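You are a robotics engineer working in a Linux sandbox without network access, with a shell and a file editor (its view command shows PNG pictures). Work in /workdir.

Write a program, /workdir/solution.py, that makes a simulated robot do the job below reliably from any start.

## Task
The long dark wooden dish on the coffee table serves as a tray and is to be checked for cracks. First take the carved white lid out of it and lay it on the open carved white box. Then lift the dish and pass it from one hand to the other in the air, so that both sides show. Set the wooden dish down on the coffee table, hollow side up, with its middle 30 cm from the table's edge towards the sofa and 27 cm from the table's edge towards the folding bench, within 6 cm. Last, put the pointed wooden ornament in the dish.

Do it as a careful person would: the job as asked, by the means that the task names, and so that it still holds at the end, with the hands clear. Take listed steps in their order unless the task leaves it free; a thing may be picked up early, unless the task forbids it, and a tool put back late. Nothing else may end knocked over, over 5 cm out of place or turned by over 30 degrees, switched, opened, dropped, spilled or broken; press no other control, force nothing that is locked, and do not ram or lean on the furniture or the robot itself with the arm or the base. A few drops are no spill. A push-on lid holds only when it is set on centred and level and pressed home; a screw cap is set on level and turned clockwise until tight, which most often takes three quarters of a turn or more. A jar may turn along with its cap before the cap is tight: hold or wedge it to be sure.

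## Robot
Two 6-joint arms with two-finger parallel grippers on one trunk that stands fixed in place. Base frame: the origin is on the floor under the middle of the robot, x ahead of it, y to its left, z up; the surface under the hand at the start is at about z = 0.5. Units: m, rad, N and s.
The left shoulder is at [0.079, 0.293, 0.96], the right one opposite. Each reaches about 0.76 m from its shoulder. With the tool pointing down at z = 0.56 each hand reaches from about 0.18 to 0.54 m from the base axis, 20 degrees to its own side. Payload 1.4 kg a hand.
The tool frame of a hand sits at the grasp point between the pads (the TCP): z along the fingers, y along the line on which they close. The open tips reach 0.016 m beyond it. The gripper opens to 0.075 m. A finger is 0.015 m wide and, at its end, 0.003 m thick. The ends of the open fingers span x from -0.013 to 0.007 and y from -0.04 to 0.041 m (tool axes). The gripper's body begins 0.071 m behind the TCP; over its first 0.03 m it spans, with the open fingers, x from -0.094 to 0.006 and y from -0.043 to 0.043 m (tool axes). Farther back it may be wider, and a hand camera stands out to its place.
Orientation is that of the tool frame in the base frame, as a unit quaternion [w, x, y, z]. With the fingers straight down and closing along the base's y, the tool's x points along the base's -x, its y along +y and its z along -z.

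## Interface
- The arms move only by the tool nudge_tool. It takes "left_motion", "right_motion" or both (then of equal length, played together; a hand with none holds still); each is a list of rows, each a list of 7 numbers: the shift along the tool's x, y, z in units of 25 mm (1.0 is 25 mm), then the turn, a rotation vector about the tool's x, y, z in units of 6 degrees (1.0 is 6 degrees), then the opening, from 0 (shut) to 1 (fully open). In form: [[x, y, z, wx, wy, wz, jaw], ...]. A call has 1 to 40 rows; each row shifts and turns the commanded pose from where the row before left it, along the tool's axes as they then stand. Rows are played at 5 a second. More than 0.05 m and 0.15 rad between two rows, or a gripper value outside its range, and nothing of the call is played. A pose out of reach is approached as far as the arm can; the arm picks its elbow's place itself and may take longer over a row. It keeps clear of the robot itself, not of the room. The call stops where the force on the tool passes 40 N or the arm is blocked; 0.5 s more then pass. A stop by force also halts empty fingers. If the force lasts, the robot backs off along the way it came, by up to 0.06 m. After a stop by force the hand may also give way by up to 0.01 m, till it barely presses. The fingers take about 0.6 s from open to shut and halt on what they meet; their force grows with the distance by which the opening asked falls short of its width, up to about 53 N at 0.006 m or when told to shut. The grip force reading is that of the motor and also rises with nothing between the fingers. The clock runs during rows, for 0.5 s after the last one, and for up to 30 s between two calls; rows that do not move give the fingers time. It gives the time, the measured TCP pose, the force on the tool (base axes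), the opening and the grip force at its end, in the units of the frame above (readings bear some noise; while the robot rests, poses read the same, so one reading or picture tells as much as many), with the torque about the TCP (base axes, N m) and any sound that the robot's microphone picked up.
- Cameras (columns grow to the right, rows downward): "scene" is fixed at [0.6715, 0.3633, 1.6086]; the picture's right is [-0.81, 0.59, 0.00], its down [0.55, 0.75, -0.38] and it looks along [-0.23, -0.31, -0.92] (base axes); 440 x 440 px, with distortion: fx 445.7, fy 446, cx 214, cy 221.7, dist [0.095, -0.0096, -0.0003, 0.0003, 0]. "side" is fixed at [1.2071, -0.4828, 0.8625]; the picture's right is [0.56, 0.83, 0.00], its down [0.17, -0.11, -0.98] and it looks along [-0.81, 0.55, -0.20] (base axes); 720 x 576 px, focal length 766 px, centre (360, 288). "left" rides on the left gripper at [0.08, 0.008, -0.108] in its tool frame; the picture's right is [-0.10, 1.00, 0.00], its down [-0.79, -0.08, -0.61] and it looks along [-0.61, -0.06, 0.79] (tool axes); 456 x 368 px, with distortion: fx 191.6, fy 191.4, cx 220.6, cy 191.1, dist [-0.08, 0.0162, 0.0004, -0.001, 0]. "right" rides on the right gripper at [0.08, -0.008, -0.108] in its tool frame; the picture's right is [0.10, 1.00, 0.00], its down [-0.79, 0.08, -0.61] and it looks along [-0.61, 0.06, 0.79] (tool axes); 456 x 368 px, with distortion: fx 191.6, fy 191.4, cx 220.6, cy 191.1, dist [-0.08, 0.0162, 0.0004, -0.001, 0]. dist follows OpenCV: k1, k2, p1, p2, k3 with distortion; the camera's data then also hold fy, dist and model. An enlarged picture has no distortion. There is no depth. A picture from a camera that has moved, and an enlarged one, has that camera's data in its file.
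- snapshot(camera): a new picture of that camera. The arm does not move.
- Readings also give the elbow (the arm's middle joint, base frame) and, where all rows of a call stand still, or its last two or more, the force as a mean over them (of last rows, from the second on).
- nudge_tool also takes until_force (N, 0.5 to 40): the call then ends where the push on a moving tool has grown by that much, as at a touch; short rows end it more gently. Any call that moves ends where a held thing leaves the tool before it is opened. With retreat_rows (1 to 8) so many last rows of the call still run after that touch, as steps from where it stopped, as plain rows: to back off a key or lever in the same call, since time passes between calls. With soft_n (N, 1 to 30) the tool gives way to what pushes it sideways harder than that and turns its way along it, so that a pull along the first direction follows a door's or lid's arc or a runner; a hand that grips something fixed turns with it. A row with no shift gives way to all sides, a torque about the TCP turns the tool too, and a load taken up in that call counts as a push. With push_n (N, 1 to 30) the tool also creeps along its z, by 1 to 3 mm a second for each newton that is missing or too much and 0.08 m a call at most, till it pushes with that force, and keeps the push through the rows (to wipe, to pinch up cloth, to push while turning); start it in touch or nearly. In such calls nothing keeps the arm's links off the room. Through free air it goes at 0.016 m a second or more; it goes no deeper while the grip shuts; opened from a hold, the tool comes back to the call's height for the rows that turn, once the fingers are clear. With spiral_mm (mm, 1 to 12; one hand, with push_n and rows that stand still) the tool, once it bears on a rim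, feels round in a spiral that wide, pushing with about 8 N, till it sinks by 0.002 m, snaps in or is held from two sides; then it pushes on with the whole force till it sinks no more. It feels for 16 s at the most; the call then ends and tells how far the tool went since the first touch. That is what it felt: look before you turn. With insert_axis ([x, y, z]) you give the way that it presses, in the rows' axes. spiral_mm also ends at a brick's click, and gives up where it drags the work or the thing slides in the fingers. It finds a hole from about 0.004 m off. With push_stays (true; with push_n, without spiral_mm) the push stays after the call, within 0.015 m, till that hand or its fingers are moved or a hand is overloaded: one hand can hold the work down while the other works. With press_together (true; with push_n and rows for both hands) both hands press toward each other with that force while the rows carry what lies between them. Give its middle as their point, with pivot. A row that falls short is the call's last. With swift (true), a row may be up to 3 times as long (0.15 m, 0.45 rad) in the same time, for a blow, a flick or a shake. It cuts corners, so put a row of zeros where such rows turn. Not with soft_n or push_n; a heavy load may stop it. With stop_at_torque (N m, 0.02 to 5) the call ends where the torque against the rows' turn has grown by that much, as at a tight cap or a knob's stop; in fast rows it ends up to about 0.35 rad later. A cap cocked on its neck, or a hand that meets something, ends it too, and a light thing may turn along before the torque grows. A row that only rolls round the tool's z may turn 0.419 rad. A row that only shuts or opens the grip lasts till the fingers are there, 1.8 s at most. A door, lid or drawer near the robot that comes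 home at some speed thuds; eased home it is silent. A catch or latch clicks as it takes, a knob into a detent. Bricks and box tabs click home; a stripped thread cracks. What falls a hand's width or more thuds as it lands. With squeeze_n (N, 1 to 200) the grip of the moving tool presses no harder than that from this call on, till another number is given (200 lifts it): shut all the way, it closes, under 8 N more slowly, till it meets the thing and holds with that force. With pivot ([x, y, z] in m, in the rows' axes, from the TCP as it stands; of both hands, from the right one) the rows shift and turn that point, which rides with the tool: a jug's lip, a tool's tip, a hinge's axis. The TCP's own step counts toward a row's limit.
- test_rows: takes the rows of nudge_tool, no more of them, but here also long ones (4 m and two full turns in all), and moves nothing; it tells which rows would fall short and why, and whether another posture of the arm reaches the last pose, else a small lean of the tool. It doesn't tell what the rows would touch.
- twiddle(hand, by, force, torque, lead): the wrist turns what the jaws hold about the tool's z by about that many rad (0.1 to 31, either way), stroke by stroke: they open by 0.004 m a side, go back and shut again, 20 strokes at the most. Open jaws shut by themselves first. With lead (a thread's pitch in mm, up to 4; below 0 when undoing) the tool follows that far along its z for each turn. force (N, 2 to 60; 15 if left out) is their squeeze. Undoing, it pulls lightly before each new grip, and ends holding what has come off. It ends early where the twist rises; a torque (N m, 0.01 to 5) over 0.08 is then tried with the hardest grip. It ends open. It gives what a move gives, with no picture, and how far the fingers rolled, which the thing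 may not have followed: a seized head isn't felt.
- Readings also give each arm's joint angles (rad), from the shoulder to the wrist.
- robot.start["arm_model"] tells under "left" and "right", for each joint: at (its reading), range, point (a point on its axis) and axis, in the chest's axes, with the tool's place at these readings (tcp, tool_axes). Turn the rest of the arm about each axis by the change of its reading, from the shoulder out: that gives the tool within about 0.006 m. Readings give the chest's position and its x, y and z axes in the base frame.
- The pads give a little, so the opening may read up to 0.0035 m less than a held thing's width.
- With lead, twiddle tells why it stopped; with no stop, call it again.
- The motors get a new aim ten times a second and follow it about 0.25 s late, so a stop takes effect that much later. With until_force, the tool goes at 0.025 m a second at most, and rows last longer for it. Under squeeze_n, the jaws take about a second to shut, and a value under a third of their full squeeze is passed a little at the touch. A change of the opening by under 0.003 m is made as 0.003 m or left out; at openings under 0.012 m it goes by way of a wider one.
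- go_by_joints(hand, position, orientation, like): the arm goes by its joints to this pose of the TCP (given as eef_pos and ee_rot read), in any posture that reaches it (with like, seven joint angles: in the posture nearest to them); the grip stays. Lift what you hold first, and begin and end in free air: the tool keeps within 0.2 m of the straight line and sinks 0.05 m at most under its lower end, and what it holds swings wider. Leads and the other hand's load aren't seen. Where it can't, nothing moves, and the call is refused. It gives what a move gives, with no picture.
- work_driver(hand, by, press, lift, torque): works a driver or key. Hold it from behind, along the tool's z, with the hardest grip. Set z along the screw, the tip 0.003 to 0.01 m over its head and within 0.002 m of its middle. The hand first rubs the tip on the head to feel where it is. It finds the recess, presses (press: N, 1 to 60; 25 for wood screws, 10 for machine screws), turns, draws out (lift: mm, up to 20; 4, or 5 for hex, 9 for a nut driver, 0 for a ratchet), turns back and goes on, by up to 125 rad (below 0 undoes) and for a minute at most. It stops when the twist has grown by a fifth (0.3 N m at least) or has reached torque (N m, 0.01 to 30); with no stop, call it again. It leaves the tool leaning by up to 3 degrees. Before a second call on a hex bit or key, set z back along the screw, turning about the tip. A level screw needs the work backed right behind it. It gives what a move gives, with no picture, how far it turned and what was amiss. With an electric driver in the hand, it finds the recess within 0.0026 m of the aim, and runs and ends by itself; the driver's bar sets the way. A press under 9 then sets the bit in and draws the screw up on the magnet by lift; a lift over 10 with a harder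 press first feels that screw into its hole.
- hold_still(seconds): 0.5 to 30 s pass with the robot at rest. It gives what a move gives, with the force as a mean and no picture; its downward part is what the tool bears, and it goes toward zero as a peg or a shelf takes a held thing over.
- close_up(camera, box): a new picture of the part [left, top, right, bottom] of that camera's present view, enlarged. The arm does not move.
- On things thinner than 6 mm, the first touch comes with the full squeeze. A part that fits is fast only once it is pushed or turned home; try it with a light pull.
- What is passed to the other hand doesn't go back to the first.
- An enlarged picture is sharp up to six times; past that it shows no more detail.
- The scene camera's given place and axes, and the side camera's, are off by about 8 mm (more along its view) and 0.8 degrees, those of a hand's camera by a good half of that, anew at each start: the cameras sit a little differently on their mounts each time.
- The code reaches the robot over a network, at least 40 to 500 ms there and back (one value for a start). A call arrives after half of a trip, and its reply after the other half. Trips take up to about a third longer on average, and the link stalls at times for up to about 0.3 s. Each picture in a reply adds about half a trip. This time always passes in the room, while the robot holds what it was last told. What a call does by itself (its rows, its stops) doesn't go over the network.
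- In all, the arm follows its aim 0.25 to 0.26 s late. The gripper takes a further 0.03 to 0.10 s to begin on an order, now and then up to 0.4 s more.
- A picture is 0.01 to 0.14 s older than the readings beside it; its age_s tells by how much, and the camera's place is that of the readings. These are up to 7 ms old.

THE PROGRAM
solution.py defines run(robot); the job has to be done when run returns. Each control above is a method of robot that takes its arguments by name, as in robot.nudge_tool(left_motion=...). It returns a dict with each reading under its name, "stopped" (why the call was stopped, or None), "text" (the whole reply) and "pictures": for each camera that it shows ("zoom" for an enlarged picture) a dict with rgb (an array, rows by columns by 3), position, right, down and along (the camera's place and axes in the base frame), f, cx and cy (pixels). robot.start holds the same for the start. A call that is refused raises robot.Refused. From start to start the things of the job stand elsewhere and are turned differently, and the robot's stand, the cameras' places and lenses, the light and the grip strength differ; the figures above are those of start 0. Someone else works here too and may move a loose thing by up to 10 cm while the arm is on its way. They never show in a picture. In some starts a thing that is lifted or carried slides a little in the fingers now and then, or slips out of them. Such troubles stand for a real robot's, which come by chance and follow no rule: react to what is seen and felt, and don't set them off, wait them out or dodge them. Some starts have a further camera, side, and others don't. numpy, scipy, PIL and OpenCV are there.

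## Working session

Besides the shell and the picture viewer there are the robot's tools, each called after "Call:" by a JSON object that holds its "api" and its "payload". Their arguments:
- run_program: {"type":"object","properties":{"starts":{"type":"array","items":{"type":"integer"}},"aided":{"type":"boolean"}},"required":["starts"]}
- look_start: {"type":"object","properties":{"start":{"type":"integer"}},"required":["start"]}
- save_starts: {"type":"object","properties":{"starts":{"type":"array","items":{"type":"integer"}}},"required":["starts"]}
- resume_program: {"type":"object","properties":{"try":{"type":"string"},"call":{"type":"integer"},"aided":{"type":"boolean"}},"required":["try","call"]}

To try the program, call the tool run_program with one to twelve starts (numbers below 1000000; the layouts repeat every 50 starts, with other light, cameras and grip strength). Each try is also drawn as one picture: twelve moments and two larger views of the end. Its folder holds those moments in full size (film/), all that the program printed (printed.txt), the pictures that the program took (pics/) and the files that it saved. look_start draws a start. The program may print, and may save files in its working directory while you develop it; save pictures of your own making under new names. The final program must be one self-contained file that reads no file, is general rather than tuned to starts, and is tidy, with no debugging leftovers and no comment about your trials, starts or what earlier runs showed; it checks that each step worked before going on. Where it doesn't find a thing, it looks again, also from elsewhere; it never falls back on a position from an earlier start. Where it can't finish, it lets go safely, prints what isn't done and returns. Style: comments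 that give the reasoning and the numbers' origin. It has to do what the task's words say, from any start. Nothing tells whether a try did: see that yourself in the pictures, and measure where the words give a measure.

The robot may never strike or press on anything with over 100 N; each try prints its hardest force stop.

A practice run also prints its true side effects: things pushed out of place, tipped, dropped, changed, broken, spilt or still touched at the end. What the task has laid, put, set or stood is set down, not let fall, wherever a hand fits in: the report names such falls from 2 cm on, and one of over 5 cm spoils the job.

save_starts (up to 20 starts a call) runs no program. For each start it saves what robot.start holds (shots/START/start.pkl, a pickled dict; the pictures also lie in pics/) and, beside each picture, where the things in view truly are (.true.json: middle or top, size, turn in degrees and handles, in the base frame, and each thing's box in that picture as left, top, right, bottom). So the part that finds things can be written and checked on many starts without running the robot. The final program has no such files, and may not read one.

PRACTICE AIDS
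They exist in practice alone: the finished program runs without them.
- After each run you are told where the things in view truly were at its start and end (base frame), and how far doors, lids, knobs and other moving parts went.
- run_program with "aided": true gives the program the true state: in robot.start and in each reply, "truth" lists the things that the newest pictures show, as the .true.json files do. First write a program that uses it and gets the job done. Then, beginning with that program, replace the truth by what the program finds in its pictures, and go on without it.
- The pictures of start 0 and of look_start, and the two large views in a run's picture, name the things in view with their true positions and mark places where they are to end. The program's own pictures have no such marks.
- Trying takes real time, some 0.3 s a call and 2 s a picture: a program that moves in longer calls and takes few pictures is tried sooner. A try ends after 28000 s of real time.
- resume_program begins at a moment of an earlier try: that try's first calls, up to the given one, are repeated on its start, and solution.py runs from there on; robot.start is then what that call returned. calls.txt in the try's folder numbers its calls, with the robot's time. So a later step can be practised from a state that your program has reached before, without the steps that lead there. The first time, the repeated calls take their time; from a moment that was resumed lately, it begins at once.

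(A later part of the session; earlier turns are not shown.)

```bash
cd /workdir && wc -l src/*.py && cat build.py && cat lg.sh
```

```text
   98 src/p1_geometry.py
  186 src/p2_shapes.py
  299 src/p3_vision.py
   63 src/p4_linkage.py
  172 src/p5_arm.py
  193 src/p6_room.py
  229 src/p7_hands.py
  347 src/p8_job.py
 1587 total
import glob,sys
s=''.join(open(f).read() for f in sorted(glob.glob('src/p*.py')))
if len(sys.argv)>1:
    for f in sys.argv[2:]: s+='\n\n'+open(f).read()
    s+=open('z_debug.py').read()
else: s=''.join(l for l in s.splitlines(True) if not l.rstrip().endswith('#DBG'))
compile(s,'solution.py','exec'); open('solution.py','w').write(s)
# lg.sh RUN [from-pattern] : compact log
for d in runs/$1*; do echo "== $d"; sed -n "/${2:-table}/,\$p" $d/dbg.txt | grep -v -E "^  |Traceback|^$|^\[[0-9]*\]   (candle|dish|box|lid|ornament) |plan score|travel" | sed -E 's/ +/ /g; s/\[ /[/g' | cut -c1-170; done
```

```bash
cd /workdir && cat src/p1_geometry.py src/p2_shapes.py src/p3_vision.py
```

```text
from functools import lru_cache
from itertools import product

import cv2
import numpy as np
from scipy.ndimage import gaussian_filter1d, map_coordinates
from scipy.spatial import cKDTree
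from scipy.spatial.transform import Rotation

# --------------------------------------------------------------------------------------
# Geometry. Poses are 4 x 4 matrices; lengths in m, angles in degrees unless said.
# --------------------------------------------------------------------------------------

X, Y, Z = np.eye(3)
DOWN = np.diag([-1.0, 1.0, -1.0])  # fingers straight down, closing along the base's y


def unit(v):
    v = np.asarray(v, float)
    return v / np.maximum(np.linalg.norm(v, axis=-1, keepdims=True), 1e-12)


def from_rotvec(v):
    return cv2.Rodrigues(np.asarray(v, float))[0]


def to_rotvec(R):
    return Rotation.from_matrix(R).as_rotvec()


def turn(axis, degrees):
    return from_rotvec(unit(axis) * np.radians(degrees))


def pose(p=(0, 0, 0), R=None):
    T = np.eye(4)
    T[:3, 3] = p
    if R is not None:
        T[:3, :3] = R
    return T


def inv(T):
    return pose(-T[:3, :3].T @ T[:3, 3], T[:3, :3].T)


def apply(T, points):
    return np.asarray(points, float) @ T[:3, :3].T + T[:3, 3]


def shifted(T, by):
    return pose(by) @ T


def raised(T, by):
    return shifted(T, by * Z)


def backed(T, by):
    """A tool pose drawn back along its fingers."""
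    return T @ pose((0, 0, -by))


def about(point, R):
    """The motion that turns by R about a point."""
    return pose(point - R @ point, R)


def between(A, B, share):
    """The pose a share of the way from A to B, going straight and turning evenly."""
    swing = to_rotvec(A[:3, :3].T @ B[:3, :3])
    return pose(A[:3, 3] + share * (B[:3, 3] - A[:3, 3]), A[:3, :3] @ from_rotvec(share * swing))


def apart(A, B):
    """Distance and angle between two poses."""
    angle = np.linalg.norm(to_rotvec(A[:3, :3].T @ B[:3, :3]))
    return np.linalg.norm(A[:3, 3] - B[:3, 3]), np.degrees(angle)


def axes_from(z, y):
    """The rotation with this z axis whose y axis is nearest to the given one."""
    z = unit(z)
    x = unit(np.cross(y, z))
    return np.column_stack([x, np.cross(z, x), z])


def heading(T):
    return np.degrees(np.arctan2(T[1, 0], T[0, 0]))


def lean(T):
    """Angle between a pose's z axis and the vertical."""
    return np.degrees(np.arccos(np.clip(T[2, 2], -1, 1)))


def on_table(x, y, z, yaw=0.0):
    return pose((x, y, z), turn(Z, yaw))


# --------------------------------------------------------------------------------------
# Shapes. All dimensions were measured in enlarged pictures from several sides. Each
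# shape's frame has its origin in the middle of its foot, z up and x along its length.
# --------------------------------------------------------------------------------------

def whiteness(rgb):
    """The carved stone is the only thing on the table that gives back much blue."""
    return np.log(rgb[..., 2] + 12)


def greyness(rgb):
    """Grey fingers against brown carpet or wood, however they are lit."""
    return np.log((rgb[..., 2] + 10) / (rgb[..., 0] + 10))


def darkness(rgb):
    """The dish lacks the brown of table and carpet; a white gleam on it hardly counts."""
    return -np.log(np.maximum(rgb[..., 0] - 0.7 * rgb[..., 2], 0) + 10)


def hue_and_paleness(rgb):
    """Worked out in linear light, where a white gleam adds to all colours alike and so
    leaves the hue as it is. The table's hue is about 0.07, the ornament's 0.14."""
    red, green, blue = np.moveaxis((cv2.GaussianBlur(rgb, (0, 0), 0.8) / 255) ** 2.2, -1, 0)
    hue = (green - 0.17 * red - 0.83 * blue) / (np.maximum(red - blue, 0) + 0.25 * red + 0.004)
    return np.clip(hue, 0, 0.3), np.minimum(blue / (red + 0.002), 0.6)


def woodiness(rgb):
    """The table top is a redder and deeper brown than the carpet."""
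    hue, paleness = hue_and_paleness(rgb)
    return -hue - 0.5 * paleness


def yellowness(rgb):
    """The ornament's wood is yellower than the table and deeper in colour than the carpet."""
    hue, paleness = hue_and_paleness(rgb)
    return hue - 0.5 * np.clip(paleness - 0.13, 0, 0.3)


class Shape:
    """A mesh with points along its edges. `feature` is a picture quantity that is higher on
    the thing than around it, typically by `step`."""

    def __init__(self, lofts, spacing, feature=None, step=0.0):
        self.feature, self.step, self.spacing = feature, step, spacing
        self.corners, self.faces, self._edges = np.zeros((0, 3)), [], []
        for rings in lofts:
            self._add_loft(np.asarray(rings, float))
        self.middle = (self.corners.min(axis=0) + self.corners.max(axis=0)) / 2
        self.radius = np.linalg.norm(self.corners - self.middle, axis=1).max()
        self._spread_points()

    def _add_loft(self, rings):
        """A closed body through rings with equally many corners."""
        index = len(self.corners) + np.arange(rings[..., 0].size).reshape(rings.shape[:2])
        self.corners = np.vstack([self.corners, rings.reshape(-1, 3)])
        faces = [index[0, ::-1], index[-1]]
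        for a, b in zip(index, index[1:]):
            faces += list(np.column_stack([a, np.roll(a, -1), np.roll(b, -1), b]))
        self.faces += faces
        beside = {}
        for face in faces:
            ring = self.corners[face]
            normal = unit(np.cross(ring, np.roll(ring, -1, axis=0)).sum(axis=0))
            for ends in zip(face, np.roll(face, -1)):
                beside.setdefault(tuple(sorted(ends)), []).append(normal)
        self._edges += [(*self.corners[list(ends)], *normals, np.zeros(3))
                        for ends, normals in beside.items()]

    def marked(self, polygons):
        """Add lines on an upward face that are darker on their left: openings, if anticlockwise."""
        for ring in polygons:
            self._edges += [(a, b, Z, Z, unit(np.cross(Z, b - a)))
                            for a, b in zip(ring, np.roll(ring, -1, axis=0))]
        self._spread_points()
        return self

    def _spread_points(self):
        rows = []
        for a, b, *rest in self._edges:
            n = max(1, round(np.linalg.norm(b - a) / self.spacing))
            rows += [(a + (b - a) * (k + 0.5) / n, unit(b - a), *rest) for k in range(n)]
        self.points, self.tangents, self.face_a, self.face_b, self.falls = np.swapaxes(rows, 0, 1)


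def rectangle(half_x, half_y, z, x=0.0):
    return np.array([(x + a * half_x, b * half_y, z) for a, b in ((1, 1), (-1, 1), (-1, -1), (1, -1))])


def block(half_x, half_y, low, high, x=0.0):
    return [rectangle(half_x, half_y, low, x), rectangle(half_x, half_y, high, x)]


def diamonds(near, widest, far, half, first):
    one = np.array([(near, 0, 0), (widest, -half, 0), (far, 0, 0), (widest, half, 0)])
    return [apply(on_table(0, 0, LID_HIGH, first + 45 * k), one) for k in range(8)]


LID_HALF, LID_HIGH, LID_PLUG = 0.034, 0.007, 0.002  # a plate with a shallow plug under it
LID_IN_DISH = 0.033  # height of the plate's underside over the table
LID = Shape([block(LID_HALF, LID_HALF, 0, LID_HIGH)], 0.004, whiteness, 0.35).marked(
    diamonds(0.0045, 0.013, 0.021, 0.0038, 0) + diamonds(0.0205, 0.026, 0.031, 0.0038, 22.5))

BOX_HALF, BOX_HIGH = 0.0335, 0.025
BOX_FOOT = 0.029  # it stands on a stack of coasters this high
# Its 4 mm rim catches the light, so it is brighter than the walls on either side.
BOX = Shape([block(BOX_HALF, BOX_HALF, 0, BOX_HIGH)], 0.004, whiteness, 0.3).marked(
    [rectangle(0.0295, 0.0295, BOX_HIGH), rectangle(BOX_HALF, BOX_HALF, BOX_HIGH)[::-1]])

DISH_HALF, DISH_WALL, DISH_HOLLOW = 0.2165, 0.005, 0.012


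def dish_half_width(x):
    return 0.062 - 0.035 * np.abs(x / DISH_HALF) ** 2.5


def dish_surface(x, y):
    """Height of the hollow side: the rim rises to both ends, each section is a parabola."""
    rim = 0.0364 + 0.057 * np.abs(x / DISH_HALF) ** 1.77
    return rim - DISH_HOLLOW * (1 - (y / dish_half_width(x)) ** 2)


def dish_section(x):
    y = dish_half_width(x) * np.linspace(-1, 1, 7)
    top = np.column_stack([np.full(7, x), y, dish_surface(x, y)])
    return np.vstack([top, top[::-1] * (1, 0.98, 1) - DISH_WALL * Z])


DISH = Shape([[dish_section(x) for x in np.linspace(-DISH_HALF, DISH_HALF, 25)]]
             + [block(0.006, 0.037, 0, 0.022, x) for x in (-0.05, 0.05)], 0.008, darkness, 0.4)

ORNAMENT_HALF = 0.015  # half its thickness, along y
ORNAMENT_PROFILE = [(-0.036, 0), (0.029, 0), (0.0325, 0.0385), (0.0357, 0.0626), (0.036, 0.0865),
                    (0.0256, 0.1135), (0.012, 0.133), (0.0024, 0.142), (-0.0058, 0.1335),
                    (-0.0086, 0.115), (-0.015, 0.104), (-0.026, 0.0895), (-0.0252, 0.0616),
                    (-0.0272, 0.0376)]
ORNAMENT = Shape([[[(x, y, z) for x, z in ORNAMENT_PROFILE]
                   for y in (-ORNAMENT_HALF, ORNAMENT_HALF)]], 0.004, yellowness, 0.035)


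def oval(half_x, half_y, z, n):
    return [(half_x * np.cos(a), half_y * np.sin(a), z) for a in np.arange(n) * 2 * np.pi / n]


CANDLE_RADIUS, CANDLE_HIGH = 0.05, 0.143
CANDLE = Shape([[oval(r, r, z, 20) for r, z in ((0.045, 0.005), (0.047, 0.075), (0.04, 0.14))]],
               0.008, whiteness, 0.4)

TABLE_Z = 0.5
TABLE_HALF = (0.30, 0.47)  # an ellipse, its long axis across the robot's front
TABLE = Shape([[oval(*TABLE_HALF, z, 90) for z in (-0.018, -0.01)]], 0.02, woodiness, 0.05)

JAW = 0.075  # the full opening
# A finger's sections in the tool's frame: z, back and front x, then inner and outer y
# counted from the pad. It is a triangular plate with a rib on its outside.
FINGER = np.array([
    (0.016, -0.0012, 0.006, 0.0, 0.0025),
    (0.010, -0.0083, 0.006, 0.0, 0.0033),
    (0.000, -0.0166, 0.006, 0.0, 0.0053),
    (-0.012, -0.0262, 0.006, 0.0005, 0.0074),
    (-0.030, -0.0413, 0.006, 0.0012, 0.0155),
    (-0.050, -0.058, 0.006, 0.002, 0.025)])


def finger_lofts(gap, sections=FINGER):
    return [[[(x, side * (gap / 2 + y), z) for x, y in
              ((back, inner), (front, inner), (front, outer), (back, inner + 0.001))]
             for z, back, front, inner, outer in sections] for side in (-1, 1)]


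def gripper_shape(gap):
    """All of a hand that its own camera sees."""
    return Shape(finger_lofts(gap) + [block(0.052, gap / 2 + 0.032, -0.1, -0.048, -0.044)], 1.0)


@lru_cache(maxsize=None)
def hand_points(gap):
    """Points over a hand: fingers, their bases, the body, its barrel, and the camera."""
    barrel = [np.add(oval(0.03, 0.03, z, 8), (-0.044, 0, 0)) for z in (-0.195, -0.08)]
    shape = Shape(finger_lofts(gap) + [block(0.05, gap / 2 + 0.032, -0.06, -0.046, -0.041),
                                       block(0.05, 0.043, -0.101, -0.06, -0.044), barrel,
                                       block(0.012, 0.021, -0.128, -0.105, 0.084)], 0.03)
    return np.vstack([shape.corners, shape.points])


# --------------------------------------------------------------------------------------
# Vision: the known shapes are matched to the edges in a picture.
# --------------------------------------------------------------------------------------

class View:
    """A picture without distortion, with its camera's pose."""

    def __init__(self, rgb, camera, K, valid=None):
        self.rgb, self.camera, self.K = rgb, camera, K
        self.valid = np.ones(rgb.shape[:2], np.uint8) if valid is None else valid
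        self.eye = camera[:3, 3]
        self._features = {}

    @staticmethod
    def of(picture):
        axes = np.column_stack([picture["right"], picture["down"], picture["along"]])
        camera = pose(picture["position"], Rotation.from_matrix(axes).as_matrix())
        K = np.array([[picture["f"], 0, picture["cx"]],
                      [0, picture.get("fy", picture["f"]), picture["cy"]], [0, 0, 1]])
        rgb, valid = np.asarray(picture["rgb"], np.uint8), None
        if picture.get("dist") is not None:
            dist = np.asarray(picture["dist"], float)
            valid = cv2.undistort(np.full(rgb.shape[:2], 255, np.uint8), K, dist) // 255
            rgb = cv2.undistort(rgb, K, dist)
        return View(rgb.astype(np.float32), camera, K, valid)

    def placed(self, camera):
        return View(self.rgb, camera, self.K, self.valid)

    def depth(self, points):
        return (np.asarray(points) - self.eye) @ self.camera[:3, 2]

    def project(self, points):
        v = (np.asarray(points) - self.eye) @ self.camera[:3, :3] @ self.K.T
        return v[..., :2] / np.maximum(v[..., 2:], 1e-3)

    def ray(self, uv):
        return unit(self.camera[:3, :3] @ np.linalg.solve(self.K, [uv[0], uv[1], 1.0]))

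    def at_height(self, uv, z):
        ray = self.ray(uv)
        return self.eye + ray * (z - self.eye[2]) / ray[2]

    def feature(self, kind):
        if kind not in self._features:
            self._features[kind] = kind(self.rgb).astype(np.float32)
        return self._features[kind]

    def cover(self, shape, T):
        """The pixels that a shape at pose T covers."""
        mask = np.zeros(self.valid.shape, np.uint8)
        corners = apply(T, shape.corners)
        ahead = self.depth(corners) > 0.01
        uv = np.round(np.clip(self.project(corners), -4000, 4000) * 16).astype(np.int32)
        for face in shape.faces:
            if ahead[face].all():
                cv2.fillPoly(mask, [uv[face]], 1, shift=4)
        return mask

    def hide(self, shape, T, margin=3):
        """Leave out what lies behind a shape, and a margin of so many pixels."""
        grown = cv2.dilate(self.cover(shape, T), np.ones((2 * margin + 1,) * 2, np.uint8))
        self.valid = self.valid * (1 - grown)

    def aimed(self, point, half, pixel, axes=None):
        """The same view through a camera turned to these axes, `pixel` metres a pixel at
        `point`. Looking straight down, a level thing looks alike wherever it stands."""
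        if axes is None:
            axes = axes_from(point - self.eye, self.camera[:3, 1])
        v = (point - self.eye) @ axes
        f, n = v[2] / pixel, int(half / pixel)
        K = np.array([[f, 0, n - f * v[0] / v[2]], [0, f, n - f * v[1] / v[2]], [0, 0, 1]])
        H = self.K @ self.camera[:3, :3].T @ axes @ np.linalg.inv(K)
        shrink = pixel * self.K[0, 0] / max(self.depth(point), 0.05)
        rgb = cv2.GaussianBlur(self.rgb, (0, 0), 0.4 * shrink) if shrink > 1.3 else self.rgb
        size, flags = (2 * n + 1,) * 2, cv2.INTER_LINEAR | cv2.WARP_INVERSE_MAP
        valid = cv2.warpPerspective(self.valid * 255, H, size, flags=flags) // 255
        rows, cols = np.indices(size)
        valid *= H[2, 0] * cols + H[2, 1] * rows + H[2, 2] > 0
        rgb = cv2.warpPerspective(rgb, H, size, flags=flags, borderMode=cv2.BORDER_REPLICATE)
        return View(rgb, pose(self.eye, axes), K, valid)


def frame_on(view, point, half):
    """The box of pixels, shaped like the picture, that shows `half` m round a point."""
    size = np.array(view.valid.shape[::-1])
    share = np.clip(2 * half * view.K[0, 0] / max(view.depth(point), 0.05) / size.min(), 1 / 6, 1)
    corner = np.clip(view.project(point) - share * size / 2, 0, size * (1 - share))
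    return [int(v) for v in (*corner, *(corner + share * size))]


def sample(image, uv):
    return map_coordinates(image, [uv[..., 1], uv[..., 0]], order=0, cval=0)


def outline(view, shape, T):
    """The shape's edge points that show in a view: their places in the shape's frame,
    their pixels, and the picture's direction in which the shape's feature falls."""
    to_eye = unit(apply(inv(T), view.eye) - shape.points)
    a, b = np.sum(to_eye * shape.face_a, axis=1), np.sum(to_eye * shape.face_b, axis=1)
    marked = shape.falls.any(axis=1)
    # The contour runs where a face turned to the eye meets one turned away.
    chosen = np.where(marked, a > 0.1, a * b < 0)
    own, marked = shape.points[chosen], marked[chosen]
    points = apply(T, own)
    uv = view.project(points)
    along = unit(view.project(apply(T, own + 1e-4 * shape.tangents[chosen])) - uv)
    normal = np.column_stack([-along[:, 1], along[:, 0]])
    mask = view.cover(shape, T).astype(float)
    side = sample(mask, uv - 1.8 * normal) - sample(mask, uv + 1.8 * normal)
    falls = view.project(apply(T, own + 1e-4 * shape.falls[chosen])) - uv
    side = np.where(marked, np.sign(np.sum(falls * normal, axis=1)), side)
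    keep = (side != 0) & (view.depth(points) > 0.03)
    keep &= (sample(view.valid, uv + 2 * normal) > 0) & (sample(view.valid, uv - 2 * normal) > 0)
    return own[keep], uv[keep], (normal * side[:, None])[keep]


def find_steps(view, shape, uv, normal, span):
    """Along each normal, the offset (px) and height of the feature's best step down."""
    offsets = np.arange(-span - 2, span + 2.1, 0.5)
    along = np.column_stack([normal[:, 1], -normal[:, 0]])
    lines = uv[:, None] + offsets[None, :, None] * normal[:, None]
    image = view.feature(shape.feature)
    profile = np.mean([map_coordinates(image, (lines + a * along[:, None]).transpose(2, 0, 1)[::-1],
                                       order=1, mode="nearest") for a in (-2, -1, 0, 1, 2)], axis=0)
    # 6 turns the slope of a step blurred over about 3 px back into the step's height.
    slope = -6 * gaussian_filter1d(profile, 1.6, axis=1, order=1) * sample(view.valid, lines)
    liked = np.sqrt(np.maximum(slope, 0)) * np.exp(-0.5 * (offsets / (1.2 * span)) ** 2)
    liked[:, 1:-1] *= (slope[:, 1:-1] >= slope[:, :-2]) & (slope[:, 1:-1] >= slope[:, 2:])
    best = np.argmax(liked[:, 2:-2], axis=1) + 2
    rows = np.arange(len(uv))
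    before, peak, after = slope[rows, best - 1], slope[rows, best], slope[rows, best + 1]
    fraction = np.clip(0.5 * (before - after) / np.minimum(before - 2 * peak + after, -1e-9), -1, 1)
    return offsets[best] + 0.5 * fraction, peak * (liked[rows, best] > 0)


class Fit:
    """A fitted pose, the share of the visible edge points that met an edge, and their count."""

    def __init__(self, T, share, count):
        self.T, self.share, self.count = T, share, count


def fit(views, shape, T, spread, pivot=None, spans=(6, 4, 2.5, 2), prior=None):
    """Refine pose T. `spread` is how far it may be off the prior pose (m along, then degrees
    about, the base axes through the pivot); that holds what the picture leaves open."""
    prior = T if prior is None else prior
    pivot = prior[:3, 3] if pivot is None else pivot
    stiffness = 1 / np.r_[spread[:3], np.radians(spread[3:])] ** 2
    share = count = 0
    for span in spans:
        seen = []
        for view in views:
            points, uv, normal = outline(view, shape, T)
            if len(points):
                offset, height = find_steps(view, shape, uv, normal, span)
                weight = np.clip(height / shape.step - 0.3, 0, 1)
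                seen.append((view, points, uv + offset[:, None] * normal, normal, weight))
        count = sum(len(s[1]) for s in seen)
        if count < 8:
            return Fit(T, 0.0, count)
        for _ in range(4):
            errors, slopes, weights = [], [], []
            for view, points, target, normal, weight in seen:
                world = apply(T, points)
                uv = view.project(world)
                moves = [np.broadcast_to(a, world.shape) for a in (X, Y, Z)]
                moves += [np.cross(a, world - pivot) for a in (X, Y, Z)]
                slopes.append(np.column_stack([np.sum((view.project(world + 1e-5 * m) - uv) * normal,
                                                      axis=1) / 1e-5 for m in moves]))
                errors.append(np.sum((target - uv) * normal, axis=1))
                weights.append(weight)
            error, J, weight = np.concatenate(errors), np.vstack(slopes), np.concatenate(weights)
            share = np.mean(weight * np.exp(-0.5 * (error / 1.3) ** 2))
            # Neighbouring points err alike, so all of them count as 60 readings of 1 px at most.
            weight = weight / (1 + (error / (0.35 * span)) ** 2) * min(1, 60 / count)
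            motion = T @ inv(prior)
            strayed = np.r_[apply(motion, pivot) - pivot, to_rotvec(motion[:3, :3])]
            step = np.linalg.solve(J.T @ (J * weight[:, None]) + np.diag(stiffness),
                                   J.T @ (error * weight) - stiffness * strayed)
            T = shifted(about(pivot, from_rotvec(step[3:])) @ T, step[:3])
    return Fit(T, share, count)


def peaks(score, count, radius):
    """The highest places (value, column, row) of a map, at least `radius` px apart."""
    score, found = score.copy(), []
    for _ in range(count):
        _, value, _, place = cv2.minMaxLoc(score)
        found.append((value, *place))
        cv2.circle(score, place, radius, -9.0, -1)
    return found


def sweep(view, shape, poses, reach, spaced=0.005, level=True):
    """Slide each pose's outline over the view by up to `reach` px. Returns scores and poses
    of matches `spaced` m apart: moved level to the match, or else across the view."""
    image = cv2.GaussianBlur(view.feature(shape.feature), (0, 0), 1.1)
    fall = -np.dstack([cv2.Sobel(image, cv2.CV_32F, 1, 0), cv2.Sobel(image, cv2.CV_32F, 0, 1)]) / 8
    # Only an edge's direction should count, once it is as steep as the shape's usual step.
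    fall /= np.linalg.norm(fall, axis=2, keepdims=True) + shape.step / 3
    valid = cv2.erode(view.valid, np.ones((3, 3), np.uint8)).astype(np.float32)
    fall, valid = (cv2.copyMakeBorder(a, *(reach,) * 4, cv2.BORDER_CONSTANT)
                   for a in (fall * valid[..., None], valid))
    whole = View(view.rgb, view.camera, view.K)
    found = []
    for T in poses:
        _, uv, normal = outline(whole, shape, T)
        if len(uv) < 8:
            continue
        uv = np.round(uv).astype(int)
        (left, top), (right, bottom) = uv.min(axis=0), uv.max(axis=0)
        template = np.zeros((bottom - top + 1, right - left + 1, 2), np.float32)
        np.add.at(template, (uv[:, 1] - top, uv[:, 0] - left), normal / len(uv))
        window = np.s_[top:bottom + 2 * reach + 1, left:right + 2 * reach + 1]
        score = cv2.matchTemplate(fall[window], template, cv2.TM_CCORR)
        # A match that is partly hidden is judged by the part that shows, down to a half.
        shown = cv2.matchTemplate(valid[window], np.linalg.norm(template, axis=2), cv2.TM_CCORR)
        middle = apply(T, shape.middle)
        radius = int(spaced * view.K[0, 0] / view.depth(middle)) + 1
        for value, col, row in peaks(score / np.maximum(shown, 0.5), 3, radius):
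            there = view.project(middle) + (col - reach, row - reach)
            if level:
                place = view.at_height(there, middle[2])
            else:
                place = view.eye + view.ray(there) * np.linalg.norm(middle - view.eye)
            found.append((value, shifted(T, place - middle)))
    return found


def distinct(matches, keep, spaced=(0.005, 8)):
    """The poses of the best few matches that differ by so many m or degrees."""
    best = []
    for _, T in sorted(matches, key=lambda match: -match[0]):
        if len(best) < keep and all(np.any(np.greater(apart(T, other), spaced)) for other in best):
            best.append(T)
    return best


def best_fit(view, shape, poses, spread, **options):
    fits = [fit([view], shape, T, spread, **options) for T in poses]
    return max(fits, key=lambda f: f.share, default=Fit(np.eye(4), 0.0, 0))


def spun(T, step, full):
    """T turned about the vertical in steps, up to the angle at which the shape repeats."""
    return [about(T[:3, 3], turn(Z, a)) @ T for a in np.arange(0, full, step)]


def within_table(table, points, margin=0.0):
    own = apply(inv(table), points)
    return np.hypot(own[..., 0] / (TABLE_HALF[0] + margin), own[..., 1] / (TABLE_HALF[1] + margin)) < 1


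# How far a thing that stands on the table may be off its guess in the fixed camera's
# view: anywhere along the table, but level to the camera's own error of 0.8 degrees.
STANDING = (0.03, 0.03, 0.004, 0.8, 0.8, 20)


def find_table(view):
    guess = on_table(0.45, 0.1, TABLE_Z)  # only the middle of a search 0.4 m each way
    plan = view.aimed(guess[:3, 3], 0.9, 0.008, DOWN)
    poses = distinct(sweep(plan, TABLE, [guess @ pose(R=turn(Z, a)) for a in range(-24, 25, 4)], 50), 3)
    return best_fit(view, TABLE, poses, (0.05, 0.05, 0.012, 0.5, 0.5, 10), spans=(8, 5, 3, 2))


def candidates(view, table, shape, T, step, full, pixel, keep=3):
    """Likely places on the table for a shape that lies like T, turned any way. A tall thing
    looks different from place to place, so the top is searched in six tiles."""
    matches, reach = [], 0.18
    for x, y in product((-0.15, 0.15), (-0.31, 0, 0.31)):
        there = shifted(T, np.r_[apply(table, (x, y, 0))[:2] - T[:2, 3], 0])
        if view.depth(there[:3, 3]) > 0.1 and view.eye[2] > there[2, 3] + 0.15:
            plan = view.aimed(apply(there, shape.middle), reach + 1.5 * shape.radius, pixel, DOWN)
            matches += sweep(plan, shape, spun(there, step, full), int(reach / pixel), 0.05)
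    matches = [match for match in matches if within_table(table, match[1][:3, 3], 0.02)]
    return distinct(matches, keep, (0.05, 360))


def yellow_spots(view, table, keep=4):
    """Places over the table that are yellower than their surroundings."""
    middle, pixel = table[:3, 3] + 0.06 * Z, 0.004
    plan = view.aimed(middle, TABLE_HALF[1] + 0.05, pixel, DOWN)
    image = plan.feature(yellowness)
    inside = (plan.cover(TABLE, table) * plan.valid).astype(np.float32)
    usual = np.median(image[inside > 0])
    excess = np.clip(image - usual, 0, 0.08) * inside
    score = cv2.GaussianBlur(excess, (0, 0), 2.5) - cv2.GaussianBlur(excess, (0, 0), 12)
    return [plan.at_height((col, row), middle[2]) for _, col, row in peaks(score, keep, 18)]


def settle_on(view, shape, poses, reach, pixel, spread, keep=4, level=True, **options):
    """Sweep these poses by `reach` m in a coarse view, then fit the best ones."""
    middle = apply(poses[0], shape.middle)
    coarse = view.aimed(middle, shape.radius * 1.3 + reach, pixel)
    poses = distinct(sweep(coarse, shape, poses, int(reach / pixel), level=level), keep)
    return best_fit(view, shape, poses, spread, **options)
```

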